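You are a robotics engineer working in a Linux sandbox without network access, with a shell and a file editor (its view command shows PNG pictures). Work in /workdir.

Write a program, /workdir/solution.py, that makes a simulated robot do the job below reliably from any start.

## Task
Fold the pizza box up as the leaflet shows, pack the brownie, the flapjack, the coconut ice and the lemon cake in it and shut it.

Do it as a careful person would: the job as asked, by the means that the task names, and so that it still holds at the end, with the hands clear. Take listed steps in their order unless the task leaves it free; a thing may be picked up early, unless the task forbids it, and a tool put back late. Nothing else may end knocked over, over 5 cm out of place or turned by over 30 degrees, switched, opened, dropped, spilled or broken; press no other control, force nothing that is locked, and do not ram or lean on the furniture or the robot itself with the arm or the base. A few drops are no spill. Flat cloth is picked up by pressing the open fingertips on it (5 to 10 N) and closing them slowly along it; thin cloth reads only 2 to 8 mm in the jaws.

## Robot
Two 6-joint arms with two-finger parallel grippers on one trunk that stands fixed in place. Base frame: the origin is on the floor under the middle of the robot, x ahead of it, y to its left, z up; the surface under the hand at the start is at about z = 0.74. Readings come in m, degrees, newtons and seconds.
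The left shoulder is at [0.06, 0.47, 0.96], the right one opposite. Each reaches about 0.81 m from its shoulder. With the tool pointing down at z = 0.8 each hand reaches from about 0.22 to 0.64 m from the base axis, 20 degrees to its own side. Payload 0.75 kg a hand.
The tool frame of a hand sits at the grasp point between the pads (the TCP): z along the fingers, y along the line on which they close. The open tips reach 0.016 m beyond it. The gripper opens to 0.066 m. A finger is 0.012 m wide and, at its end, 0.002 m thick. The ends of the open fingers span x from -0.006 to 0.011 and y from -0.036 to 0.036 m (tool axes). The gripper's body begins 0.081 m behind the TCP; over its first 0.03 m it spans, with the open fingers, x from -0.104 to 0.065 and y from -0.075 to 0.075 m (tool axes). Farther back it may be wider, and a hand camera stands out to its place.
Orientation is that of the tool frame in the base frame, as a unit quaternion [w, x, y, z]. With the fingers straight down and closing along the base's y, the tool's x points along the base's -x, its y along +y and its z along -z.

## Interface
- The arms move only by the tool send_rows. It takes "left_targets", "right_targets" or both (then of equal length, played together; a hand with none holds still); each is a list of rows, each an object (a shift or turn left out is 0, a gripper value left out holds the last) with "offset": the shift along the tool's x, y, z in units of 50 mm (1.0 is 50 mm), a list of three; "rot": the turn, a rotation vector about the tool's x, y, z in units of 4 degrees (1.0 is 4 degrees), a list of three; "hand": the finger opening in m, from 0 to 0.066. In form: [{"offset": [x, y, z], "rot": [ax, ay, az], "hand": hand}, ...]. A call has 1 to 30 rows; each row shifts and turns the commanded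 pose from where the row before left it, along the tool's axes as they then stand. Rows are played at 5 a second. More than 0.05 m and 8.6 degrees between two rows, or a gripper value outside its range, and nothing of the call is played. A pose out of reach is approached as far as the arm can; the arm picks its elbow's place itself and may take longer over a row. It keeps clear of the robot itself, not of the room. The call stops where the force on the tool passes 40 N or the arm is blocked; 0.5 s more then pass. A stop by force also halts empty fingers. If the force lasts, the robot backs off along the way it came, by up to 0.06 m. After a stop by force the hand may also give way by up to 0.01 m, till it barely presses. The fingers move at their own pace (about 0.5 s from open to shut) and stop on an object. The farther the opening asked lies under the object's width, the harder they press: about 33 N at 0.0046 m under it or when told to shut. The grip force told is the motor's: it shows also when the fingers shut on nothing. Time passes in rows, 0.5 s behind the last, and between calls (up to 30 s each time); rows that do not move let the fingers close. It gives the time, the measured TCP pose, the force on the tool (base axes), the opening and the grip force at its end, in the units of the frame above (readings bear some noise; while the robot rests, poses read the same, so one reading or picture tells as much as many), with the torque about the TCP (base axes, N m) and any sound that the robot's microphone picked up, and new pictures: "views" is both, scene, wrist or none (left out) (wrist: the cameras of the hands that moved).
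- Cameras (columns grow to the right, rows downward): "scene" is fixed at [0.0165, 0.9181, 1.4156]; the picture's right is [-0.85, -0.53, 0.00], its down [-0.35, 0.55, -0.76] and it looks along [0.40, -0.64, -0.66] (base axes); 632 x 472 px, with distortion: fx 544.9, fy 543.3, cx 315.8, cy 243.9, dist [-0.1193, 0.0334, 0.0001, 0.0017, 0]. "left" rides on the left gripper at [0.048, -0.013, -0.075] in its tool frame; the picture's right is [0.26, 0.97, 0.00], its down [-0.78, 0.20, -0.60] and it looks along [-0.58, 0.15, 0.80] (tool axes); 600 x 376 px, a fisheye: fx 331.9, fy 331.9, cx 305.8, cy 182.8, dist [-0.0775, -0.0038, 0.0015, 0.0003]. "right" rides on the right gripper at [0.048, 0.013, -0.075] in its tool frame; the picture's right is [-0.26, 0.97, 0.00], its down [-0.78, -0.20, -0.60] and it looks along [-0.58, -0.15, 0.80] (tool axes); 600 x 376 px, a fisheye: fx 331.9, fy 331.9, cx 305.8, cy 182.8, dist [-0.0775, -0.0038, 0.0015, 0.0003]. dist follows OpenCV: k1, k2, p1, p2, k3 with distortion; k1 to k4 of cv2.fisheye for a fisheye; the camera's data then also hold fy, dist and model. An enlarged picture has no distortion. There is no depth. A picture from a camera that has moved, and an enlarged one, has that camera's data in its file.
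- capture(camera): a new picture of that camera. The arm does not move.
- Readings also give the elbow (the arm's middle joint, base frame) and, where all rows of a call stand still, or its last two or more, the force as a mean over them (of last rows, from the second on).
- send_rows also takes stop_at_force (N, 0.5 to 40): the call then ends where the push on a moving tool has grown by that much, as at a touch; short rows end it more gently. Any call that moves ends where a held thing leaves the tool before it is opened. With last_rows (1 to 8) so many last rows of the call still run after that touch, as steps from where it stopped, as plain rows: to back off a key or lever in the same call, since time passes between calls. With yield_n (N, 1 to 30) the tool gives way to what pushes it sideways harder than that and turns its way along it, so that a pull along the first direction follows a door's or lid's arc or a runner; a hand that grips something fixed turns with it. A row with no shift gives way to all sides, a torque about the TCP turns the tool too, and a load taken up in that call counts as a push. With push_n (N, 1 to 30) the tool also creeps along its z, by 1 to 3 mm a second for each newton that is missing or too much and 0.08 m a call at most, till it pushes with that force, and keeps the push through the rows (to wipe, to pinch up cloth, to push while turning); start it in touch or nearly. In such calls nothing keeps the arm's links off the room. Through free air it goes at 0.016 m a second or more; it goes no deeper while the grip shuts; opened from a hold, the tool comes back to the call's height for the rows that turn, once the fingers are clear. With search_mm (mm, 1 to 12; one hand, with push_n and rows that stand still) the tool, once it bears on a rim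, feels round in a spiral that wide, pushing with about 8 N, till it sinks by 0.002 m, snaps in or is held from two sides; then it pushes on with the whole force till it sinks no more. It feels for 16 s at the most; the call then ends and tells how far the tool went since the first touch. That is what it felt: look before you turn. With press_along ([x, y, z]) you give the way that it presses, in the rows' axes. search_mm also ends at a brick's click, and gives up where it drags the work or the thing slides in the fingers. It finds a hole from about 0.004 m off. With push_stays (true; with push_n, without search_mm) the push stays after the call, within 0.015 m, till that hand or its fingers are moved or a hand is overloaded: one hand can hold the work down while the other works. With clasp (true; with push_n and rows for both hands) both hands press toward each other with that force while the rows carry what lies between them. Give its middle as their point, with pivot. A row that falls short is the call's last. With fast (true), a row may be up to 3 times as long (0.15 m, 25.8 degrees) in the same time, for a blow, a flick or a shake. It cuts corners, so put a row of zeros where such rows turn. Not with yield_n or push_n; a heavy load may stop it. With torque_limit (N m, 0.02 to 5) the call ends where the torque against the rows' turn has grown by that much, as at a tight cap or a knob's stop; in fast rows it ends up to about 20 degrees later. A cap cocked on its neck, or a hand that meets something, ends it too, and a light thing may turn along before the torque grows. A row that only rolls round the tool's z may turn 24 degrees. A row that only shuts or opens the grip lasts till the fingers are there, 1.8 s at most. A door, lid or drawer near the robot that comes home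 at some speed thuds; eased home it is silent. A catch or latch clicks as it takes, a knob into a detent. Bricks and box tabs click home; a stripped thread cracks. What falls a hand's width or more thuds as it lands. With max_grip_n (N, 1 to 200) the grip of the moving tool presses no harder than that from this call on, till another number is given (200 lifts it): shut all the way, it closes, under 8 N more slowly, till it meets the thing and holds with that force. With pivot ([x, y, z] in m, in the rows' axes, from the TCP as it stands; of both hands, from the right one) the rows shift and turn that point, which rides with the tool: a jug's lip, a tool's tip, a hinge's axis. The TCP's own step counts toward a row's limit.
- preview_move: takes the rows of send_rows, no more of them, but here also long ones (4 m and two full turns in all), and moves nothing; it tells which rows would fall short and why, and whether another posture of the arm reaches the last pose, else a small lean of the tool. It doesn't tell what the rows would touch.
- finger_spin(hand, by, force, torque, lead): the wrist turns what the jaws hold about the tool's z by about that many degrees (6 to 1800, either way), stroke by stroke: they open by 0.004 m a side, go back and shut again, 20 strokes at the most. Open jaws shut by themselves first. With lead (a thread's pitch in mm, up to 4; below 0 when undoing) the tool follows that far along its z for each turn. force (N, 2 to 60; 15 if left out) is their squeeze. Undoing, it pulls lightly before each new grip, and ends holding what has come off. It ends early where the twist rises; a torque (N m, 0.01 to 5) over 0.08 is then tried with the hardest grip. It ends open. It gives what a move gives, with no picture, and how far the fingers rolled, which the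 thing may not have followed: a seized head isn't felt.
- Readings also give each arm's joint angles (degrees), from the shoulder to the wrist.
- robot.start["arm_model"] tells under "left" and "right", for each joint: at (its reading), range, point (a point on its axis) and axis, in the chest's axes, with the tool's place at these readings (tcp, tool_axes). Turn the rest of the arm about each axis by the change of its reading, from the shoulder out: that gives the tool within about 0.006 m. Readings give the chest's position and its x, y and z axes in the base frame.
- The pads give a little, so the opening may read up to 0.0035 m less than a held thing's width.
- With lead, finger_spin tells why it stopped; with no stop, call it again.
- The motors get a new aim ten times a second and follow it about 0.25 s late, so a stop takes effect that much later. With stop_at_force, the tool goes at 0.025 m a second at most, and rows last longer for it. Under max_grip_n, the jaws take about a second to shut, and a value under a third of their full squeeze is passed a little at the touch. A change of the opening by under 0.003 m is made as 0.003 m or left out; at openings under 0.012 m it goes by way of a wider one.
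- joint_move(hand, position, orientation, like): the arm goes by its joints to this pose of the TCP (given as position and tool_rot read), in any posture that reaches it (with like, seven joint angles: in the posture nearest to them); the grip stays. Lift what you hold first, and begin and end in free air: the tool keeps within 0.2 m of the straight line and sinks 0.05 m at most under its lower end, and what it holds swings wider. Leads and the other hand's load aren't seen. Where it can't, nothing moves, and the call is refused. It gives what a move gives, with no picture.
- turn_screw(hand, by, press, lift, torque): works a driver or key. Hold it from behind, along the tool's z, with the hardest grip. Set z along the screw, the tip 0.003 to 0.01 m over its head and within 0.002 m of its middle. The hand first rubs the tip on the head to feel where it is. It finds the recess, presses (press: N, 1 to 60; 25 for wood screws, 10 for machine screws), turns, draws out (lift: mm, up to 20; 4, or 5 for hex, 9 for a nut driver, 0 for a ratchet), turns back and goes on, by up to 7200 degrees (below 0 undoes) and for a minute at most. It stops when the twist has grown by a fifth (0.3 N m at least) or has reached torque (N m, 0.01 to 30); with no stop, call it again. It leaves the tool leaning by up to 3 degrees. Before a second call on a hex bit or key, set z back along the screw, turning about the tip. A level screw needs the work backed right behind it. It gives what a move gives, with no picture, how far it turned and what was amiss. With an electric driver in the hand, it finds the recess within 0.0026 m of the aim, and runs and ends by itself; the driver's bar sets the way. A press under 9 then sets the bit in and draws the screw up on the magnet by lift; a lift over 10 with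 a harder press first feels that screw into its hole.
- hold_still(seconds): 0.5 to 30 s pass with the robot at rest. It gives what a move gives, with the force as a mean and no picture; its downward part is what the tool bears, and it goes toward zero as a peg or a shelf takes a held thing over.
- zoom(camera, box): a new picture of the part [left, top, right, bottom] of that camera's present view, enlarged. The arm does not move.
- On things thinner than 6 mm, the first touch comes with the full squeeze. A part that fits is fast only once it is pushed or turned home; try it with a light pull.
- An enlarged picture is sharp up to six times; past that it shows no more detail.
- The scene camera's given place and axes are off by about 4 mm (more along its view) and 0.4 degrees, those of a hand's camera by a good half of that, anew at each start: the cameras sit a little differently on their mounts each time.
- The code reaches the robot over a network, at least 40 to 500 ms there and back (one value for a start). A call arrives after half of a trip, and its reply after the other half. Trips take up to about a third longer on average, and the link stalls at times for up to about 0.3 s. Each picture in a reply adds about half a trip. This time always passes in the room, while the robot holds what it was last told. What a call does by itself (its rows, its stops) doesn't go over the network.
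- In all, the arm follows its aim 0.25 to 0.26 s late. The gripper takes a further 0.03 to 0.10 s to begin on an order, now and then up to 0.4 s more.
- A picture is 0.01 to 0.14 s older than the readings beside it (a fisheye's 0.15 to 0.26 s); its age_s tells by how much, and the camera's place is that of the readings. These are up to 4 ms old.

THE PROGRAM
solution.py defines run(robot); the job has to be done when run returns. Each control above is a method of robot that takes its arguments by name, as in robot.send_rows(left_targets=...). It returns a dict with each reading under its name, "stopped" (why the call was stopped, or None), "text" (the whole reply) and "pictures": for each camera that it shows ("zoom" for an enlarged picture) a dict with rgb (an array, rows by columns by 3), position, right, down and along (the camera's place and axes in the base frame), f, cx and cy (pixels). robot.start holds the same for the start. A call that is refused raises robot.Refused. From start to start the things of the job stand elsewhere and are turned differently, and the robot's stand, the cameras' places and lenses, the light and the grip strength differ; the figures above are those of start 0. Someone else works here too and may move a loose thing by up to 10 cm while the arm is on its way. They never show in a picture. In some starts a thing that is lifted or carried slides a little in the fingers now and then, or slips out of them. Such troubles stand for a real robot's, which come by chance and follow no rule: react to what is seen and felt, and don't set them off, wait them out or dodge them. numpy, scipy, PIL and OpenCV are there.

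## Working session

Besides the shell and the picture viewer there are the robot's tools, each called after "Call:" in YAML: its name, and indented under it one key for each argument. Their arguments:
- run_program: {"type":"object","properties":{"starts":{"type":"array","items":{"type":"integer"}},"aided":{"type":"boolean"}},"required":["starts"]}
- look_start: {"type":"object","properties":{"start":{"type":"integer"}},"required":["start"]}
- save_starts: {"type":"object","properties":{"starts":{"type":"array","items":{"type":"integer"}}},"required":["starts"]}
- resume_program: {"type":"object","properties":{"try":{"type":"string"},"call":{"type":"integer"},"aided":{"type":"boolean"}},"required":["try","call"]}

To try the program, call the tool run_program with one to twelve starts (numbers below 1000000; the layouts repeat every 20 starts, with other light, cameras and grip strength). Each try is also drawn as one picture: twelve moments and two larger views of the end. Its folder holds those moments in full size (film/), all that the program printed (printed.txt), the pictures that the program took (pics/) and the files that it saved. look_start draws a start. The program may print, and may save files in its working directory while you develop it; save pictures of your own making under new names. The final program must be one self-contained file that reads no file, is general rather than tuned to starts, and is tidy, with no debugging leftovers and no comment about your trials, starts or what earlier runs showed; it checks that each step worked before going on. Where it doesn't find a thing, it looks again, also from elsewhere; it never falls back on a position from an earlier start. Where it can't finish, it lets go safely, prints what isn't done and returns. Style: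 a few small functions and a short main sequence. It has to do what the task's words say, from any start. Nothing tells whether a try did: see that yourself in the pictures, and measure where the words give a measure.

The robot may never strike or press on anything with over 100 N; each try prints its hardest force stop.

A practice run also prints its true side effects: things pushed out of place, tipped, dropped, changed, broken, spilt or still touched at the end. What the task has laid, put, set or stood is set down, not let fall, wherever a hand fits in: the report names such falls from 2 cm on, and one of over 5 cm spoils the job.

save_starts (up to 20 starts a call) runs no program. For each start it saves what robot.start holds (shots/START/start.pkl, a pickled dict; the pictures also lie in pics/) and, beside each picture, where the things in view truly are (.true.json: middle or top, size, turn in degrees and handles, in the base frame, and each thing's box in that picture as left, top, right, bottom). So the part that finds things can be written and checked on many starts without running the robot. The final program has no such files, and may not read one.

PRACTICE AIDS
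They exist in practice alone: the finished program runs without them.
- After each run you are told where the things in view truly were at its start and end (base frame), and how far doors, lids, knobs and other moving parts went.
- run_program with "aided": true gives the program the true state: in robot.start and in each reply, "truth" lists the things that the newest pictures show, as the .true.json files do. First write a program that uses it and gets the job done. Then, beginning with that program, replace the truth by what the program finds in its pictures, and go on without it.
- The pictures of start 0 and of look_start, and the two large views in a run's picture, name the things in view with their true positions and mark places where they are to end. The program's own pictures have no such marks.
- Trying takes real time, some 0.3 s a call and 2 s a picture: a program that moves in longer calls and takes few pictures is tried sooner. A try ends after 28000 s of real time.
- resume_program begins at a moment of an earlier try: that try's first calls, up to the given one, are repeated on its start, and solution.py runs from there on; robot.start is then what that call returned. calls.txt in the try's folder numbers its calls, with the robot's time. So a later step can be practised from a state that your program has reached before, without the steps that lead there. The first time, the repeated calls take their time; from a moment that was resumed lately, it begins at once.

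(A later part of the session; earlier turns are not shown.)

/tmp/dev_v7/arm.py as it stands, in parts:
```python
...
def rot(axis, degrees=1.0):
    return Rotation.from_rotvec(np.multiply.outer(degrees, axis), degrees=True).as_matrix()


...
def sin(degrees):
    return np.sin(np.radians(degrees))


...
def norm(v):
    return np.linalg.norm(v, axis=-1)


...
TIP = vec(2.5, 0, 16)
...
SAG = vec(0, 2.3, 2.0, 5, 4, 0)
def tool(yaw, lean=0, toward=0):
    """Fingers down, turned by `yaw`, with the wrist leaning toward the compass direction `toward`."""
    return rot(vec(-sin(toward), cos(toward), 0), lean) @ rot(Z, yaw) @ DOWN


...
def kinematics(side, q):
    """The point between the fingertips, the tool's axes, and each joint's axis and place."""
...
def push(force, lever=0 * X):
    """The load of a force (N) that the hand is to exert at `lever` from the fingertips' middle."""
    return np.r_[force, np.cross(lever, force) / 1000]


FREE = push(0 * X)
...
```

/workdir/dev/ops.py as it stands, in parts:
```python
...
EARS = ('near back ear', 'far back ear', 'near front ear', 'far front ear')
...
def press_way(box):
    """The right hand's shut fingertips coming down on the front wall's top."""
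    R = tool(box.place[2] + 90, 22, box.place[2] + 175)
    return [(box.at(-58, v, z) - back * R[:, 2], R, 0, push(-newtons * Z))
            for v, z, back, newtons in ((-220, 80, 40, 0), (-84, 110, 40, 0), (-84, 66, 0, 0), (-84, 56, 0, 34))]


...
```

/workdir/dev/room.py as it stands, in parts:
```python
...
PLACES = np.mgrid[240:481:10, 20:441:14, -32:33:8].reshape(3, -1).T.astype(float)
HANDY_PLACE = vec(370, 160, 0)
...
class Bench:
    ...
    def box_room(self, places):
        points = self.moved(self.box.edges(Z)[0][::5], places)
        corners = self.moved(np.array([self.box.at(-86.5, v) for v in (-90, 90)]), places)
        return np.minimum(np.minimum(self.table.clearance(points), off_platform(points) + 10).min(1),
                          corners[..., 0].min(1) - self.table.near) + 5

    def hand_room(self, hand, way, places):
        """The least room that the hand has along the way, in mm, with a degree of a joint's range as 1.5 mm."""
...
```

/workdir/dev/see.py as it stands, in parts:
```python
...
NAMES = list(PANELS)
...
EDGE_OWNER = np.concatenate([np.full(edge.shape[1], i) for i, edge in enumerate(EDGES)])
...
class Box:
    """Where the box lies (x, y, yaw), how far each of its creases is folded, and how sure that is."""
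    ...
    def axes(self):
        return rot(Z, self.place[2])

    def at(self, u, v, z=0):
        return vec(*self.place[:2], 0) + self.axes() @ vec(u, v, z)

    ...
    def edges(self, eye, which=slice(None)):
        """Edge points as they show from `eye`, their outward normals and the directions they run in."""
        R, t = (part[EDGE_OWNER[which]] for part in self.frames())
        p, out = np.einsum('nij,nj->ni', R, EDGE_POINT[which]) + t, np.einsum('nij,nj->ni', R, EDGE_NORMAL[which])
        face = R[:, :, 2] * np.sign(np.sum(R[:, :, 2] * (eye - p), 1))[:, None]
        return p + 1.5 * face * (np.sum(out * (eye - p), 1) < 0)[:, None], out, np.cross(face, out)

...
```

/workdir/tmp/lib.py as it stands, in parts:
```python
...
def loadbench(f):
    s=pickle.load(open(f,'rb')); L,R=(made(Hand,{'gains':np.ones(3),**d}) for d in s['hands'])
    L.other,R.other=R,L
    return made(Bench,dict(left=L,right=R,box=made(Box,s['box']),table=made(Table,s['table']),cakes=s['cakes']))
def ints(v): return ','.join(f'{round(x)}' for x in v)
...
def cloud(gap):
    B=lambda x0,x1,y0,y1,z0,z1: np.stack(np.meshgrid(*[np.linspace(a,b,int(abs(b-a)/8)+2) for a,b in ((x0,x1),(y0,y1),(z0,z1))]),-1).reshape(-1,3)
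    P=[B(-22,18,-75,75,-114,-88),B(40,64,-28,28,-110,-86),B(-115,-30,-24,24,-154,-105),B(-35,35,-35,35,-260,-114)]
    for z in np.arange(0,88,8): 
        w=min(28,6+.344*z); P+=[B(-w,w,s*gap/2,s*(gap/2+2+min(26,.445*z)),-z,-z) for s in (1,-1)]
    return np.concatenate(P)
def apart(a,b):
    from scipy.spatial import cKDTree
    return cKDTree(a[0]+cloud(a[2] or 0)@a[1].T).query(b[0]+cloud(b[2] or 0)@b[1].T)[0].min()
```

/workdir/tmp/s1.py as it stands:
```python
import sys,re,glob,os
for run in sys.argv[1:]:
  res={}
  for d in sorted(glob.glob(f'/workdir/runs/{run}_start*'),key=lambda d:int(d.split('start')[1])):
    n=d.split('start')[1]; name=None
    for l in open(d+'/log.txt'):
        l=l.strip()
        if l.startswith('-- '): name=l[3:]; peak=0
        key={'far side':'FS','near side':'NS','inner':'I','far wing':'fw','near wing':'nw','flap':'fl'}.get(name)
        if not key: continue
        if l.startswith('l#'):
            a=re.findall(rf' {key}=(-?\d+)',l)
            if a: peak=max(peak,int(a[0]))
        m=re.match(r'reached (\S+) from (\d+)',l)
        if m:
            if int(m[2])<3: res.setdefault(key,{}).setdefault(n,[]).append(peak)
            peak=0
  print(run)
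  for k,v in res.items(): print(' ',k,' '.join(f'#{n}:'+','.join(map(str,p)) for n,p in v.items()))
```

```bash
cd /workdir/tmp; cat > t5.py <<'E'
from lib import *
def hold(box,v,lean,turn,z=32):
    R=tool(box.place[2]+turn,lean,box.place[2]-90)
    return [(box.at(-88,v,z)+h*Z,R,g,FREE) for h,g in ((45,34),(0,34))]
def pinf(box,u,v,lean,tow,turn):
    R=tool(box.place[2]+turn,lean,box.place[2]+tow)
    return [(box.at(u,v,z),R,0,push(-n*Z)) for z,n in ((70,0),(3,12))]
def rp(box,u,tip,gap,lean,side):
    R = rot(box.axes() @ X, lean) @ tool(box.place[2], side, box.place[2])
    return box.at(u, *tip) - R[:, 1] * gap / 2, R, gap, FREE
for n in map(int,sys.argv[1:]):
    b=loadbench(sorted(glob.glob(f'/workdir/runs/*_start{n}/ck_survey.pkl'))[-1]); b.stops=0; box=b.box; L,R=b.left,b.right
    box.folds.update({'near side':80,'far side':80,'front':50,'inner':80,**dict.fromkeys(EARS,90)})
    base=b.box_room(PLACES)
    room=lambda h,w:b.hand_room(h,w,PLACES)
    def best(*rs):
        r=np.min([base,*rs],0); i=np.argmax(np.minimum(r,20)-0.025*norm((PLACES-HANDY_PLACE)*(1,1,4))); return f'{r[i]:.0f}[{ints(PLACES[i])}]n{np.sum(r>7)}'
    roll=room(L,[rp(box,45,*v) for v in (((-100,90),54,4,0),((-74,60),52,16,0),((-54,60),42,20,0),((-82,19),11,0,11))])
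    press=room(R,press_way(box))
    print(n,'roll',best(roll),'press',best(press),'both',best(roll,press),
      *[f'hold{a} '+best(roll,press,room(R,hold(box,*a))) for a in ((10,20,90),(10,28,90))],*[f'pin{a} '+best(roll,press,room(R,pinf(box,*a))) for a in ((-40,5,22,180,90),(-40,10,26,205,90))],flush=True)
print([round(apart(hold(box,10,l,90)[1],rp(box,u,*v))) for l in (20,28) for u in (36,45) for v in (((-74,60),52,16,0),((-64,36),30,10,0),((-82,19),11,0,11))])
print([round(apart(pinf(box,-40,5,22,180,90)[1],rp(box,u,*v))) for u in (36,45) for v in (((-74,60),52,16,0),((-64,36),30,10,0),((-82,19),11,0,11))])
E
python3 t5.py 0 1 3 7 12 15 16 19
```

```text
0 roll 21[350,174,0]n2225 press 20[400,146,8]n455 both 19[350,188,32]n31 hold(10, 20, 90) 10[340,160,32]n3 hold(10, 28, 90) 13[340,160,32]n6 pin(-40, 5, 22, 180, 90) 4[340,146,32]n0 pin(-40, 10, 26, 205, 90) 9[340,160,32]n2
1 roll 20[350,174,0]n2425 press 21[390,160,16]n174 both 15[360,188,32]n20 hold(10, 20, 90) 8[350,160,32]n1 hold(10, 28, 90) 8[350,160,32]n2 pin(-40, 5, 22, 180, 90) 0[350,146,32]n0 pin(-40, 10, 26, 205, 90) 8[350,160,32]n1
3 roll 20[350,174,0]n2031 press 21[380,146,8]n382 both 14[360,188,16]n18 hold(10, 20, 90) 4[350,160,16]n0 hold(10, 28, 90) 7[360,174,16]n2 pin(-40, 5, 22, 180, 90) -6[350,146,32]n0 pin(-40, 10, 26, 205, 90) 4[360,160,32]n0
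7 roll 20[350,174,0]n1030 press 24[390,146,8]n284 both 12[330,202,32]n2 hold(10, 20, 90) 7[330,160,32]n0 hold(10, 28, 90) 7[330,160,32]n0 pin(-40, 5, 22, 180, 90) 5[330,146,32]n0 pin(-40, 10, 26, 205, 90) 7[330,160,32]n0
12 roll 22[360,188,0]n2000 press 19[370,174,16]n281 both 19[340,188,32]n42 hold(10, 20, 90) 11[340,160,32]n5 hold(10, 28, 90) 12[340,160,32]n11 pin(-40, 5, 22, 180, 90) 5[340,146,32]n0 pin(-40, 10, 26, 205, 90) 10[340,160,32]n4
15 roll 20[350,174,0]n1458 press 19[370,174,16]n149 both 14[350,174,24]n18 hold(10, 20, 90) 13[330,160,32]n5 hold(10, 28, 90) 14[330,160,32]n9 pin(-40, 5, 22, 180, 90) 5[330,146,32]n0 pin(-40, 10, 26, 205, 90) 11[330,146,32]n4
16 roll 20[330,160,0]n592 press 23[370,160,16]n379 both 17[320,160,32]n23 hold(10, 20, 90) 14[320,146,32]n11 hold(10, 28, 90) 17[320,160,32]n14 pin(-40, 5, 22, 180, 90) 5[330,146,32]n0 pin(-40, 10, 26, 205, 90) 11[330,146,32]n3
19 roll 21[350,174,0]n2347 press 20[400,146,8]n381 both 19[350,188,32]n24 hold(10, 20, 90) 10[340,160,32]n2 hold(10, 28, 90) 11[340,160,32]n3 pin(-40, 5, 22, 180, 90) 1[350,146,32]n0 pin(-40, 10, 26, 205, 90) 7[350,160,32]n1
[28, 22, 15, 36, 22, 20, 22, 7, 5, 31, 7, 12]
[53, 29, 39, 56, 37, 47]
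```

```bash
cd /workdir/tmp; cat > t5.py <<'E'
from lib import *
def pinf(box,u,v,lean,tow,turn):
    R=tool(box.place[2]+turn,lean,box.place[2]+tow)
    return [(box.at(u,v,z),R,0,push(-n*Z)) for z,n in ((70,0),(3,14))]
def prs(box,turn,lean=22):
    R = tool(box.place[2] + turn, lean, box.place[2] + 180)
    return [(box.at(-58, v, z), R, 0, push(-newtons * Z)) for v, z, newtons in ((-60, 125, 0), (-84, 66, 0), (-84, 56, 34))]
def rp(box,u,tip,gap,lean,side):
    R = rot(box.axes() @ X, lean) @ tool(box.place[2], side, box.place[2])
    return box.at(u, *tip) - R[:, 1] * gap / 2, R, gap, FREE
for n in map(int,sys.argv[1:]):
    b=loadbench(sorted(glob.glob(f'/workdir/runs/*_start{n}/ck_survey.pkl'))[-1]); b.stops=0; box=b.box; L,R=b.left,b.right
    box.folds.update({'near side':80,'far side':80,'front':50,'inner':80,**dict.fromkeys(EARS,90)})
    base=b.box_room(PLACES)
    room=lambda h,w:b.hand_room(h,w,PLACES)
    def best(*rs):
        r=np.min([base,*rs],0); i=np.argmax(np.minimum(r,20)-0.025*norm((PLACES-HANDY_PLACE)*(1,1,4))); return f'{r[i]:.0f}[{ints(PLACES[i])}]n{np.sum(r>7)}'
    roll={(u,s):room(R,[rp(box,u,*v) for v in (((-100,90),54,15,0),((-78,64),50,22,0),((-54,60),42,24,0),((-82,19),11,0,s))]) for u,s in ((30,11),(30,0),(20,0))}
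    press={t:room(L,prs(box,t)) for t in (90,-90)}
    pin_=room(L,pinf(box,-20,25,25,90,90))
    print(n,*[f'roll{k} '+best(r) for k,r in roll.items()],*[f'press{k} '+best(r) for k,r in press.items()],'pin',best(pin_),*[f'all{k} '+best(r,np.maximum(*press.values()),pin_) for k,r in roll.items()],flush=True)
print([round(apart(prs(box,t)[2],rp(box,u,(-82,19),11,0,s))) for t in (90,-90) for u,s in ((30,11),(36,11),(30,0),(20,0),(40,0))])
print([round(apart(pinf(box,-20,25,25,90,t)[1],rp(box,30,*v))) for t in (90,-90,0) for v in (((-54,60),42,24,0),((-64,36),30,10,0),((-82,19),11,0,11))])
E
python3 t5.py 0 1 3 7 12 15 16 19
```

```text
0 roll(30, 11) 18[320,104,-16]n137 roll(30, 0) 20[320,104,-8]n257 roll(20, 0) 21[330,90,0]n288 press90 20[420,314,-8]n536 press-90 21[380,160,0]n2013 pin 26[370,160,0]n3122 all(30, 11) 7[360,48,8]n1 all(30, 0) 14[370,62,8]n34 all(20, 0) 15[380,76,0]n45
1 roll(30, 11) 20[310,90,-8]n174 roll(30, 0) 20[310,104,-8]n211 roll(20, 0) 21[300,118,-8]n222 press90 21[340,160,32]n559 press-90 25[380,174,0]n1893 pin 30[370,174,0]n2948 all(30, 11) -1[320,132,-8]n0 all(30, 0) 3[320,90,24]n0 all(20, 0) 5[330,90,24]n0
3 roll(30, 11) 13[370,118,-32]n3 roll(30, 0) 14[370,118,-32]n23 roll(20, 0) 13[350,90,8]n36 press90 23[410,160,-16]n853 press-90 30[400,160,0]n2131 pin 28[370,160,0]n2777 all(30, 11) -2[380,90,-8]n0 all(30, 0) 9[370,76,8]n3 all(20, 0) 11[360,76,16]n9
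7 roll(30, 11) 20[320,90,-8]n217 roll(30, 0) 21[330,104,-8]n354 roll(20, 0) 21[320,104,0]n393 press90 18[410,384,0]n28 press-90 22[380,160,8]n705 pin 24[370,160,0]n1577 all(30, 11) 4[350,48,16]n0 all(30, 0) 14[360,62,16]n22 all(20, 0) 15[370,62,16]n33
12 roll(30, 11) 11[310,118,-8]n13 roll(30, 0) 14[310,118,0]n56 roll(20, 0) 15[290,132,0]n70 press90 21[440,384,0]n235 press-90 23[390,160,0]n1533 pin 23[370,160,0]n2431 all(30, 11) 2[380,104,-16]n0 all(30, 0) 2[390,104,-8]n0 all(20, 0) 5[390,104,-8]n0
15 roll(30, 11) 12[300,132,-16]n16 roll(30, 0) 14[280,132,0]n30 roll(20, 0) 14[280,132,0]n39 press90 20[430,398,0]n189 press-90 20[390,174,0]n997 pin 20[370,174,0]n1754 all(30, 11) -3[320,132,-8]n0 all(30, 0) 2[320,104,16]n0 all(20, 0) 2[340,118,8]n0
16 roll(30, 11) 21[300,90,-8]n182 roll(30, 0) 20[320,90,0]n324 roll(20, 0) 20[330,90,0]n360 press90 15[350,174,32]n159 press-90 21[370,160,16]n445 pin 20[320,216,0]n882 all(30, 11) 9[380,20,8]n3 all(30, 0) 16[380,34,8]n18 all(20, 0) 16[380,48,8]n23
19 roll(30, 11) 20[330,90,-16]n251 roll(30, 0) 21[310,104,-8]n399 roll(20, 0) 21[320,104,-8]n435 press90 19[430,146,-8]n557 press-90 21[390,160,0]n1926 pin 30[370,160,0]n3083 all(30, 11) 7[390,62,-8]n1 all(30, 0) 14[370,62,8]n38 all(20, 0) 14[380,76,0]n51
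[28, 31, 17, 7, 27, 28, 31, 17, 7, 26]
[56, 32, 26, 14, 8, 23, 47, 23, 29]
```

```bash
cd /workdir/tmp; cat > t5.py <<'E'
from lib import *
def hold(box,v,lean,turn=90,z=33):
    R=tool(box.place[2]+turn,lean,box.place[2]-90)
    return [(box.at(-88,v,z)+h*Z,R,g,FREE) for h,g in ((30,30),(0,30))]
def rp(box,u,tip,gap,lean,side):
    R = rot(box.axes() @ X, lean) @ tool(box.place[2], side, box.place[2])
    return box.at(u, *tip) - R[:, 1] * gap / 2, R, gap, FREE
def prs(box,lean,u=-58,n=34):
    R = tool(box.place[2] + 90, lean, box.place[2] + 175)
    return [(box.at(u, v, z) - back * R[:, 2], R, 0, push(-newtons * Z)) for v, z, back, newtons in ((-84, 110, 40, 0), (-84, 66, 0, 0), (-84, 56, 0, n))]
B=[]
for n in (0,1,3,7,12,15,16,19):
    b=loadbench(sorted(glob.glob(f'/workdir/runs/*_start{n}/ck_survey.pkl'))[-1]); b.stops=0
    b.box.folds.update({'near side':80,'far side':80,'front':50,'inner':80,**dict.fromkeys(EARS,90)}); B.append(b)
P=np.mgrid[290:401:10,90:221:10,-8:41:8].reshape(3,-1).T.astype(float)
def ev(u,side,fin,lean,hv,hl,pl):
    out=[]
    for b in B:
        box=b.box
        rs=[b.box_room(P),b.hand_room(b.left,[rp(box,u,*v) for v in (((-100,90),54,4,side),((-76,63),52,lean-2,side),((-54,62),42,lean,side),((-82,19),11,0,fin))],P),
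            b.hand_room(b.right,prs(box,pl),P),b.hand_room(b.right,hold(box,hv,hl),P)]
        r=np.min(rs,0); i=r.argmax(); out.append(f'{r[i]:.0f}/{np.sum(r>5)}')
    box=B[0].box
    print((u,side,fin,lean,hv,hl,pl),*out,ints(P[i]),ints([x[i] for x in rs]),'apart',[round(apart(hold(box,hv,hl)[1],rp(box,u,*v))) for v in (((-76,63),52,lean-2,side),((-64,36),30,10,side),((-82,19),11,0,0))],round(apart(prs(box,pl)[2],rp(box,u,(-82,19),11,0,fin))),flush=True)
for a in ((45,0,11,20,10,28,22),(45,0,0,20,10,28,22),(55,0,0,20,15,35,22),(55,-8,0,20,15,35,22),(60,-8,0,20,15,35,18),(60,0,0,16,15,35,15),(60,0,0,20,20,42,15)): ev(*a)
E
python3 t5.py
```

```text
(45, 0, 11, 20, 10, 28, 22) 11/13 9/4 5/0 17/31 13/26 14/24 16/48 14/16 330,160,40 34,14,17,14 apart [32, 7, 2] 35
(45, 0, 0, 20, 10, 28, 22) 11/13 9/4 5/0 17/41 13/26 14/27 16/61 14/16 330,160,40 34,14,17,14 apart [32, 7, 2] 31
(55, 0, 0, 20, 15, 35, 22) 11/18 10/8 7/3 15/32 13/32 14/34 16/60 13/20 330,160,40 34,13,17,15 apart [43, 8, 4] 38
(55, -8, 0, 20, 15, 35, 22) 13/30 10/17 11/14 18/54 14/54 15/57 17/83 15/30 330,160,40 34,15,17,15 apart [29, 2, 4] 38
(60, -8, 0, 20, 15, 35, 18) 15/53 13/31 12/18 18/66 16/90 18/76 17/94 16/53 320,160,40 26,18,16,17 apart [34, 4, 9] 35
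(60, 0, 0, 16, 15, 35, 15) 18/76 16/59 11/16 18/86 17/114 20/119 19/118 20/76 320,150,40 26,20,23,20 apart [44, 11, 9] 31
(60, 0, 0, 20, 20, 42, 15) 14/45 13/30 7/4 16/55 16/75 18/78 16/81 16/47 320,160,40 26,17,23,16 apart [49, 14, 9] 31
```

```bash
cd /workdir/tmp; cat > t5.py <<'E'
from lib import *
from scipy.spatial import cKDTree
def hold(box,v,lean,turn,out,z=36):
    R=rot(box.axes()@Y,-out)@tool(box.place[2]+turn,lean,box.place[2]-90)
    return [(box.at(-86.5-z*sin(out),v,z)+h*Z,R,g,FREE) for h,g in ((30,30),(0,30))]
def rp(box,u,tip,gap,lean,side=0):
    R = rot(box.axes() @ X, lean) @ tool(box.place[2], side, box.place[2])
    return box.at(u, *tip) - R[:, 1] * gap / 2, R, gap, FREE
def prs(box,lean,turn,u=-58,n=34):
    R = tool(box.place[2] + turn, lean, box.place[2] + 175)
    return [(box.at(u, v, z) - back * R[:, 2], R, 0, push(-newtons * Z)) for v, z, back, newtons in ((-84, 110, 40, 0), (-84, 66, 0, 0), (-84, 56, 0, n))]
B=[]
for n in (0,1,3,7,12,15,16,19):
    b=loadbench(sorted(glob.glob(f'/workdir/runs/*_start{n}/ck_survey.pkl'))[-1]); b.stops=0
    b.box.folds.update({'near side':80,'far side':80,'front':50,'inner':80,**dict.fromkeys(EARS,90)}); B.append(b)
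P=np.mgrid[290:401:10,90:221:10,-8:33:8].reshape(3,-1).T.astype(float)
def ev(u,lean,H,pl,turn):
    out=[]
    for b in B:
        box=b.box
        rs=[b.box_room(P),b.hand_room(b.left,[rp(box,u,*v) for v in (((-100,90),54,4),((-76,63),52,lean-2),((-54,62),42,lean),((-82,19),11,0,8))],P),
            b.hand_room(b.right,prs(box,pl,turn),P),b.hand_room(b.right,hold(box,*H),P)]
        r=np.min(rs,0); i=r.argmax(); out.append(f'{r[i]:.0f}/{np.sum(r>5)}')
    box=B[0].box; h=hold(box,*H)[1]; T=cKDTree(h[0]+cloud(3)@h[1].T); c=[]
    for F,I in ((50,80),(60,90),(70,100),(90,80),(90,95),(90,115)):
        x=Box(box.place,{**box.folds,'front':F,'inner':I}); c.append(T.query(x.edges(Z,EDGE_OWNER==NAMES.index('inner'))[0])[0].min())
    print((u,lean,H,pl,turn),*out,ints(P[i]),ints([x[i] for x in rs]),'apart',[round(apart(h,rp(box,u,*v))) for v in (((-76,63),52,lean-2),((-54,62),42,lean),((-58,43),36,14),((-64,36),30,10))],round(apart(prs(box,pl,turn)[2],rp(box,u,(-82,19),11,0,8))),'box',ints(c),flush=True)
for a in ((55,18,(5,20,90,0),18,90),(55,18,(5,20,90,8),18,90),(55,18,(5,26,90,8),18,90),(55,18,(5,26,-90,0),18,90),(55,18,(5,26,-90,8),18,90),(55,18,(5,26,-90,8),18,-90),(50,18,(0,24,90,10),16,90)): ev(*a)
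E
python3 t5.py
```

```text
(55, 18, (5, 20, 90, 0), 18, 90) 13/12 10/4 6/1 14/9 14/25 14/20 17/29 11/11 330,160,32 34,15,11,13 apart [42, 25, 20, 18] 33 box 15,18,28,10,19,35
(55, 18, (5, 20, 90, 8), 18, 90) 15/37 15/20 9/11 14/16 18/58 18/40 18/47 15/34 340,170,32 34,15,21,18 apart [52, 32, 31, 29] 33 box 19,21,31,14,22,36
(55, 18, (5, 26, 90, 8), 18, 90) 18/51 15/30 11/18 15/19 17/74 17/49 17/36 18/47 340,180,32 34,18,21,18 apart [43, 26, 24, 23] 33 box 9,14,25,9,17,28
(55, 18, (5, 26, -90, 0), 18, 90) 15/24 12/12 9/8 14/12 15/44 15/34 18/42 12/20 340,170,32 34,15,21,12 apart [37, 20, 5, 3] 33 box 15,27,22,5,15,31
(55, 18, (5, 26, -90, 8), 18, 90) 18/51 15/31 11/19 15/19 17/76 15/49 15/45 18/47 340,180,32 34,18,21,18 apart [40, 24, 22, 21] 33 box 19,29,25,9,17,32
(55, 18, (5, 26, -90, 8), 18, -90) 18/67 18/49 12/24 15/30 17/87 15/63 15/46 18/60 340,180,32 34,18,23,18 apart [40, 24, 22, 21] 33 box 19,29,25,9,17,32
(50, 18, (0, 24, 90, 10), 16, 90) 19/66 18/43 13/22 14/40 18/83 14/66 14/47 19/56 340,180,32 34,19,20,20 apart [41, 24, 23, 22] 27 box 9,19,24,8,16,31
```

```bash
cd /workdir; E=fold_front ./sum.sh | grep -v TROUBLE | sed 's/cakes [-0-9. ,]*//' | cut -c1-620; python3 tmp/s1.py 067
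```

```text
#0
 survey: [0.9 0.9 0.4] @64
 sides: | [404,283,-12] r19 FS=4 r42 FS=17 r83 STOPslip FS=38 r143 STOPslip [363,272,-3] FS=82 | > [404,172,0] r19 NS=3 r41 NS=16 r78 NS=31 r140 STOPslip NS=88 nf=-12(+12) nb=-12(+12) @294
#1
 survey: [ 7.1 -5.8 -1.1] @64
 sides: | [352,281,-17] r25 FS=6 r62 FS=29 r137 FS=84 | > [395,251,1] r39 NS=16 r86 NS=35 STOPslip r119 STOP40 [428,247,-2] NS=75 r142 NS=83(-5) @250
#2
 survey: [ 8.3 -6.2 -0.1] @64
 sides: | [401,159,-8] r19 FS=3 r41 FS=17 r86 FS=35 r140 STOPslip FS=83 | r39 NS=15 r80 NS=35 > [394,179,0] r139 STOPslip NS=80 @267
#3
 survey: [ 2.1  1.7 -0. ] @64
 sides: | [483,297,21] r19 FS=3 r42 [475,266,35] FS=14 r75 FS=28 r140 STOPslip FS=82 | r19 [486,264,33] STOP40 r5 [501,264,26] NS=3 r59 STOPslip NS=22 r84 NS=38 r136 NS=79 @290
#5
 survey: [ 8.  -4.6 -0.2] @64
 sides: | [361,290,-7] r19 FS=4 STOP40 r35 FS=12 r66 FS=27 r146 FS=82 | > [407,204,0] STOP40 r4 r39 NS=15 r68 NS=35 > [400,208,-2] STOPslip r121 STOP40 [420,207,0] NS=70 r138 NS=81 @323
#8
 survey: [ 5.4 -1.4  0.8] @64
 sides: | [421,142,13] r19 FS=3 r41 [421,117,25] FS=16 r82 FS=37 r138 FS=80 | STOP40 r4 [430,109,23] STOP40 r2 STOP40 r3 > [400,173,-1] r41 NS=16 r83 NS=33 r148 NS=82 nf=-4 nb=-4(+4) @335
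#9
 survey: [ 4.7 -2.1 -0.3] @64
 sides: | [350,130,-1] r25 FS=5 r60 STOPslip FS=24 r144 STOPslip FS=82 | > [399,162,9] STOP40 r2 r39 NS=13 > [400,163,8] r64 NS=29 r137 STOPslip NS=83 @267
#10
 survey: [ 2.4 -0.1  0.7] @64
 sides: | [377,117,21] r14 room20,-5 r14 room20,-12 r14 room20,-19 r14 room20,-25 STOP40 r4 room20,-25 STOP40 r4 [334,57,37] room20,-25 r25 [327,43,42] room19,-25 STOP44 r19 FS=3 room19,-25 r39 FS=12 room11,-25 r62 FS=28(-6) room10,-25 r159 FS=75 | > [400,161,0] r19 r39 NS=15 > r68 NS=32 r147 NS=80 @470
#12
 survey: [ 2.9 -1.8  0.6] @64
 sides: | [294,282,30] STOP40 r4 r25 FS=7 r61 STOPslip FS=24 r144 FS=82 | > [399,240,0] r32 NS=8 r61 NS=29 r136 NS=78 @255
#16
 survey: [-4.5 -1.8 -0.1] @64
 sides: | [255,65,-6] room-3,8 r25 [242,58,-1] FS=6 room-10,2 GUARD115 STOPslip r56 FS=26 room-18,-2 >pull [291,76,-14] r131 FS=82 | > [400,105,14] STOP40 r4 [415,108,10] > [400,107,15] r25 NS=4 > STOP40 r4 > [400,108,15] r60 NS=25 > r87 NS=40 > [390,120,15] r135 NS=80 @362
#17
 survey: [ 3.1 -1.8 -0.1] @64
 sides: | [356,141,31] r19 [356,127,38] r40 [351,109,44] FS=12 r55 STOPslip [347,96,48] FS=25 r139 FS=81 | STOP40 r4 [363,99,45] r25 [378,100,39] STOP40 r5 [391,103,36] NS=5 r60 NS=25 r154 NS=78 @301
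#19
 survey: [ 9.6 -3.4 -0.2] @64
 sides: | [308,185,0] r19 [293,174,7] FS=5 r59 STOPslip FS=23 STOPslip r137 FS=81 | > [394,190,1] r39 NS=14 r73 NS=28 r138 STOPslip NS=82 @240
067
  FS #0:18 #1:23 #2:18,41 #3:18 #5:18 #8:17,40 #9:23 #10:10,11,12,10,2,0,17,17,33 #12:2,25 #16:22 #17:16,33 #19:18
  NS #0:17,39 #1:40 #2:38 #3:17,4 #5:2,39 #8:0,2,0,40 #9:2,35 #10:17,37 #12:29 #16:2,20,6 #17:0,18 #19:37
  I #0:25 #1:26 #2:26 #3:24 #5:21 #8:26 #9:26 #10:24 #12:23 #16:26 #17:18 #19:22
  fw #0:22,50 #1:22,43 #2:22,42 #3:22 #5:23,51 #8:30 #10:23,44 #12:22,52 #16:16,48 #17:23,50 #19:17,33
  nw #0:23 #1:29 #2:45 #3:48 #5:47 #8:48 #10:47 #12:47 #16:45 #17:48 #19:24
  fl #0:28 #1:45 #2:28 #3:44 #5:5,44 #8:35 #10:11,22 #12:44 #16:29 #17:42 #19:42
```

```bash
cd /workdir; for n in 10 8; do awk '/-- far side/{f=1} f' runs/067_start$n/log.txt | grep -v "^  share" | sed -n '8,26p' | cut -c1-120; echo; done; awk '/-- near side/{f=1} f' runs/067_start8/log.txt | sed -n '6,22p' | cut -c1-120
```

```text
l#70 @480,156,113 e-2,-1,-1 F-4,2,0 M-2,9 a-1,0 g66.1/0
l#71 @480,156,9 e-1,-2,-2 F-3,2,2 M7,3 a3,2 g66.1/0
l#72 @480,156,9 e-1,-1,-1 F2,-1,-2 M-4,1 a2,4 g66.1/0
l#73 @480,156,1 e1,0,1 F1,-2,17 M-8,28 a5,-4 g65.2/0
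l#74 @480,155,1 e2,0,1 F0,-4,28 M-38,102 a6,-8 g66.1/0
l#75 @480,156,1 e1,0,1 F-4,2,25 M-8,26 a4,-3 g66.1/0
l#76 @480,156,1 e1,0,1 F-3,2,24 M-4,8 a5,-4 g66.1/0
l#77 @480,156,1 e1,0,1 F0,-1,26 M-31,74 a5,-4 g66.1/0
l#78 @480,156,1 e1,0,1 F-1,1,25 M-22,70 a6,-4 g66.1/0
l#79 @480,156,1 e1,0,1 F1,0,23 M-14,34 a6,-4 g66.1/0
l#80 @478,155,1 e2,1,1 F6,-4,15 M-14,41 a2,-4 g61.6/0 [378,117,21]
l#81 @478,155,1 e1,1,1 F4,-2,14 M-17,28 a2,-4 g60.8/7 [377,117,21]
l#82 @478,155,2 e1,1,1 F8,0,24 M-10,74 a0,-6 g60.8/6
l#83 @478,155,2 e1,1,1 F6,0,23 M-5,40 a-3,-4 g60.8/6
l#84 @478,155,2 e1,1,1 F5,0,27 M-10,68 a-3,-4 g60.8/7
l#85 @478,155,2 e1,1,1 F4,1,30 M-8,65 a-3,-4 g60.8/7
l#86 @477,155,2 e2,1,0 F5,0,34 M-21,115 a-5,0 g60.8/9
l#87 @477,155,3 e1,2,0 F9,4,30 M-17,97 a-14,12 g60.5/13
l#88 @477,154,4 e-1,1,-1 F11,6,32 M-3,94 a-23,22 g60.5/17 FS=2 [376,114,23]

l#70 @519,219,113 e1,1,0 F4,-3,0 M-3,-1 a0,0 g65.9/0
l#71 @519,219,9 e-1,1,-1 F-3,3,1 M6,3 a1,2 g65.9/0
l#72 @519,219,1 e2,0,1 F-5,2,18 M24,-42 a-1,-3 g65.3/0
l#73 @518,219,1 e2,0,1 F3,-3,27 M1,24 a-2,-4 g65.0/0
l#74 @518,219,1 e2,0,1 F4,-2,24 M-5,79 a-1,-5 g65.3/0
l#75 @518,219,1 e2,0,1 F-1,1,24 M12,4 a-2,-5 g65.3/0
l#76 @518,219,1 e2,0,1 F-1,-1,24 M-2,58 a-2,-6 g65.3/0
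l#77 @517,218,1 e1,0,1 F4,-1,16 M-13,61 a-1,-7 g60.2/2 [422,142,13]
l#78 @517,218,1 e1,0,1 F2,-1,17 M-10,61 a-2,-9 g60.2/7
l#79 @516,218,2 e2,0,1 F7,2,25 M-2,77 a-2,-9 g60.2/7
l#80 @516,218,2 e2,0,1 F5,0,27 M0,79 a-4,-8 g60.2/7
l#81 @516,218,2 e2,0,1 F4,-1,25 M3,43 a-9,-7 g60.2/7
l#82 @516,218,2 e2,0,1 F4,0,31 M4,74 a-9,-7 g60.2/7
l#83 @516,218,2 e2,0,0 F6,0,31 M-8,111 a-11,-2 g59.8/9
l#84 @516,218,3 e2,1,0 F9,2,30 M-1,93 a-18,1 g59.8/12 FS=2 [421,142,13]
l#85 @516,218,4 e2,1,0 F11,5,30 M9,90 a-29,8 g59.5/16 [421,141,14]
l#86 @515,218,6 e-5,-2,-2 F14,6,32 M2,94 a-48,31 g59.5/16 FS=6 [418,134,17]
l#87 @515,218,10 e-7,-2,-3 F13,3,33 M-8,104 a-52,35 g59.2/16 FS=12 [418,132,17]
l#88 @514,218,14 e-9,-3,-4 F12,4,32 M-4,94 a-55,41 g58.9/15 FS=17 [417,130,18]

l#172 @324,53,113 e-1,0,1 F0,0,1 M5,-3 a-1,1 g65.9/0
l#173 @324,53,9 e-1,0,1 F0,-1,0 M-2,-1 a2,3 g65.9/0
l#174 @324,53,1 e-1,0,1 F2,2,20 M46,-59 a-8,10 g65.9/0
l#175 @324,54,1 e-1,-1,2 F5,1,33 M81,-91 a-16,19 g65.9/0
  share 1.0
l#176 @324,54,1 e-1,-1,1 F-1,0,22 M44,-49 a-10,13 g65.9/0
  share 1.0
l#177 @324,54,1 e-1,-1,1 F0,-2,26 M65,-62 a-10,11 g65.9/0
  share 1.0
l#178 @324,54,1 e-1,0,1 F-2,1,23 M45,-55 a-8,9 g65.9/0
  share 1.0
l#179 @324,54,1 e-1,0,1 F-2,1,24 M46,-57 a-6,7 g65.9/0
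  share 1.0
l#180 @324,54,1 e-1,0,1 F0,0,22 M37,-61 a-5,6 g65.9/0
  share 1.0
l#181 @326,54,1 e-2,0,0 F-1,0,23 M13,-17 a-2,3 g62.1/6
l#182 @326,54,1 e-2,0,0 F-1,0,24 M18,-21 a-1,3 g61.4/5 [415,107,28]
```

```bash
cd /workdir/tmp; cat > t6.py <<'E'
from lib import *
np.set_printoptions(precision=2)
for n in (0,1,8,10,17):
    D=pickle.load(open(f'/workdir/runs/067_start{n}/data.pkl','rb')); out=[]
    A=[];B=[];G=[]
    for name,sent,q,F,M,gap,load in D:
        if name!='left': continue
        p,R,j=kinematics(1,q); tcp=p-R@TIP
        tau=-(np.cross(j[:,0],tcp-j[:,1])/1000@F+j[:,0]@M)
        mass=np.cross(j[:,0],p-116*R[:,2]-j[:,1])[:,2]/1000
        A.append(tau);B.append(sent-q-SAG*mass)
    A,B=np.array(A),np.array(B); s=f'#{n}'
    for i in range(6):
        f=least_squares(lambda x:x[0]*A[:,i]+x[1]-B[:,i],[1,0],loss='cauchy',f_scale=0.1)
        s+=f' | K{np.degrees(1/f.x[0]):.0f} b{f.x[1]:.2f} sd{1.48*np.median(abs(f.fun)):.2f} max{abs(A[:,i]).max():.1f}'
    print(s)
E
python3 t6.py
```

```text
#0 | K68 b0.04 sd0.35 max5.2 | K294 b0.44 sd0.54 max18.9 | K208 b-0.00 sd0.35 max13.6 | K67 b0.06 sd0.25 max3.0 | K165 b-0.06 sd0.39 max4.3 | K23 b-0.03 sd0.39 max0.7
#1 | K68 b0.02 sd0.31 max4.2 | K311 b0.50 sd0.46 max17.3 | K195 b-0.11 sd0.36 max12.3 | K78 b-0.02 sd0.23 max2.6 | K133 b0.05 sd0.45 max5.3 | K19 b0.12 sd0.40 max0.8
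#8 | K73 b0.04 sd0.32 max6.8 | K296 b0.59 sd0.47 max20.3 | K217 b-0.07 sd0.38 max12.6 | K70 b-0.01 sd0.25 max3.4 | K155 b-0.01 sd0.40 max4.8 | K28 b0.06 sd0.36 max0.9
#10 | K70 b0.02 sd0.35 max6.9 | K273 b0.35 sd0.58 max19.3 | K191 b-0.03 sd0.44 max12.9 | K79 b0.03 sd0.23 max4.5 | K144 b-0.05 sd0.40 max5.3 | K25 b0.02 sd0.39 max0.8
#17 | K68 b0.04 sd0.36 max6.1 | K324 b0.61 sd0.42 max18.4 | K208 b-0.01 sd0.42 max12.3 | K74 b0.04 sd0.25 max3.3 | K185 b-0.15 sd0.35 max4.8 | K23 b0.05 sd0.36 max0.8
```

```bash
cd /workdir/tmp; cat > t6.py <<'E'
from lib import *
np.set_printoptions(precision=2)
for side,nm in ((1,'left'),(-1,'right')):
  A=[];B=[];G=[]
  for n in (0,1,2,3,5,8,9,10,12,16,17,19):
    D=pickle.load(open(f'/workdir/runs/067_start{n}/data.pkl','rb')); out=[]
    for name,sent,q,F,M,gap,load in D:
        if name!=nm: continue
        p,R,j=kinematics(side,q); tcp=p-R@TIP
        tau=-(np.cross(j[:,0],tcp-j[:,1])/1000@F+j[:,0]@M)
        mass=np.cross(j[:,0],p-116*R[:,2]-j[:,1])[:,2]/1000
        A.append(tau);B.append(sent-q-SAG*mass);G.append(mass)
  A,B,G=np.array(A),np.array(B),np.array(G)
  for i in range(6):
    e=np.percentile(A[:,i],[0.3,2,6,15,30,45,55,70,85,94,98,99.7]); s=f'{nm[0]}{i+1}'
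    for a,b in zip(e,e[1:]):
        m=(A[:,i]>a)&(A[:,i]<=b); s+=f' {np.median(A[m,i]):.2f}:{np.median(B[m,i]):.2f}~{1.48*np.median(abs(B[m,i]-np.median(B[m,i]))):.1f}'
    print(s)
E
python3 t6.py
```

```text
l1 -3.54:-3.02~0.4 -2.20:-1.93~0.4 -1.19:-0.99~0.5 -0.42:-0.25~0.3 -0.14:-0.05~0.3 -0.02:-0.01~0.3 0.11:0.10~0.3 0.33:0.20~0.3 0.95:0.62~0.4 1.87:1.51~0.6 3.42:2.89~0.6
l2 -0.96:-0.68~0.4 -0.71:-0.51~0.8 -0.43:0.35~0.8 -0.12:0.20~0.9 0.26:0.43~0.6 4.20:0.97~0.7 7.50:1.93~0.4 10.00:2.52~0.4 12.77:3.13~0.5 15.14:3.40~0.5 17.41:3.64~0.3
l3 -1.52:-0.64~0.5 -1.26:-0.63~0.5 -0.94:-0.51~0.4 -0.28:-0.25~0.5 0.66:0.41~0.4 1.22:0.42~0.4 2.73:0.68~0.4 4.76:1.26~0.4 7.34:1.99~0.4 9.20:2.58~0.5 11.57:3.23~0.4
l4 -2.34:-1.79~0.4 -1.74:-1.27~0.4 -0.88:-0.74~0.4 -0.17:-0.05~0.3 -0.05:0.02~0.2 0.01:0.04~0.2 0.08:0.03~0.2 0.21:0.12~0.3 0.74:0.65~0.4 1.63:1.29~0.4 2.31:1.85~0.4
l5 -3.81:-1.80~0.4 -2.85:-1.43~0.5 -1.63:-0.67~0.5 -0.87:-0.13~0.5 -0.51:-0.08~0.4 -0.19:-0.02~0.3 0.03:-0.03~0.3 0.34:-0.04~0.3 0.69:-0.01~0.4 1.09:0.21~0.4 2.12:0.65~0.4
l6 -0.56:-1.56~0.4 -0.37:-0.84~0.5 -0.18:-0.34~0.4 -0.06:-0.24~0.3 -0.03:-0.20~0.3 -0.00:-0.04~0.4 0.02:0.16~0.3 0.05:0.22~0.4 0.15:0.28~0.4 0.33:0.71~0.5 0.54:1.41~0.4
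r1 -1.50:-0.75~0.3 -0.79:-0.35~0.3 -0.48:-0.05~0.3 -0.27:-0.10~0.3 -0.13:-0.24~0.3 -0.04:-0.06~0.3 0.05:-0.11~0.3 0.19:-0.09~0.3 0.41:0.08~0.4 0.62:0.18~0.3 0.88:0.27~0.2
r2 -1.13:-0.85~1.0 -0.89:-0.81~1.2 -0.67:0.52~0.7 -0.38:0.36~0.8 -0.18:0.37~0.7 -0.01:-0.24~1.0 0.10:-0.35~0.9 0.28:0.22~0.8 0.75:0.56~0.4 9.55:2.35~0.2 11.46:2.45~0.4
r3 -1.58:-0.50~0.7 -1.44:-0.47~0.9 -1.26:-0.42~0.6 -0.98:-0.39~0.4 -0.50:0.04~0.7 0.37:0.60~0.3 0.65:0.72~0.3 0.93:0.70~0.6 1.24:1.13~0.7 5.31:1.41~0.4 6.53:1.51~1.0
r4 -1.49:-1.86~0.2 -0.89:-1.21~0.3 -0.20:0.02~0.2 -0.11:0.01~0.2 -0.06:0.05~0.2 -0.02:0.03~0.2 0.02:0.05~0.3 0.07:0.09~0.3 0.13:0.08~0.3 0.18:0.11~0.3 0.25:0.08~0.2
r5 -1.22:-0.07~0.4 -1.03:-0.02~0.4 -0.84:-0.13~0.5 -0.65:-0.14~0.3 -0.26:-0.22~0.3 0.07:-0.23~0.3 0.33:-0.12~0.3 0.56:-0.02~0.3 0.78:-0.08~0.6 1.06:-0.47~0.6 1.36:0.20~0.6
r6 -0.18:-0.25~0.4 -0.11:-0.23~0.4 -0.06:-0.40~0.3 -0.04:-0.41~0.3 -0.02:-0.42~0.4 -0.01:-0.35~0.4 0.01:-0.09~0.6 0.03:0.24~0.4 0.05:0.26~0.4 0.06:0.34~0.4 0.09:0.41~0.7
```

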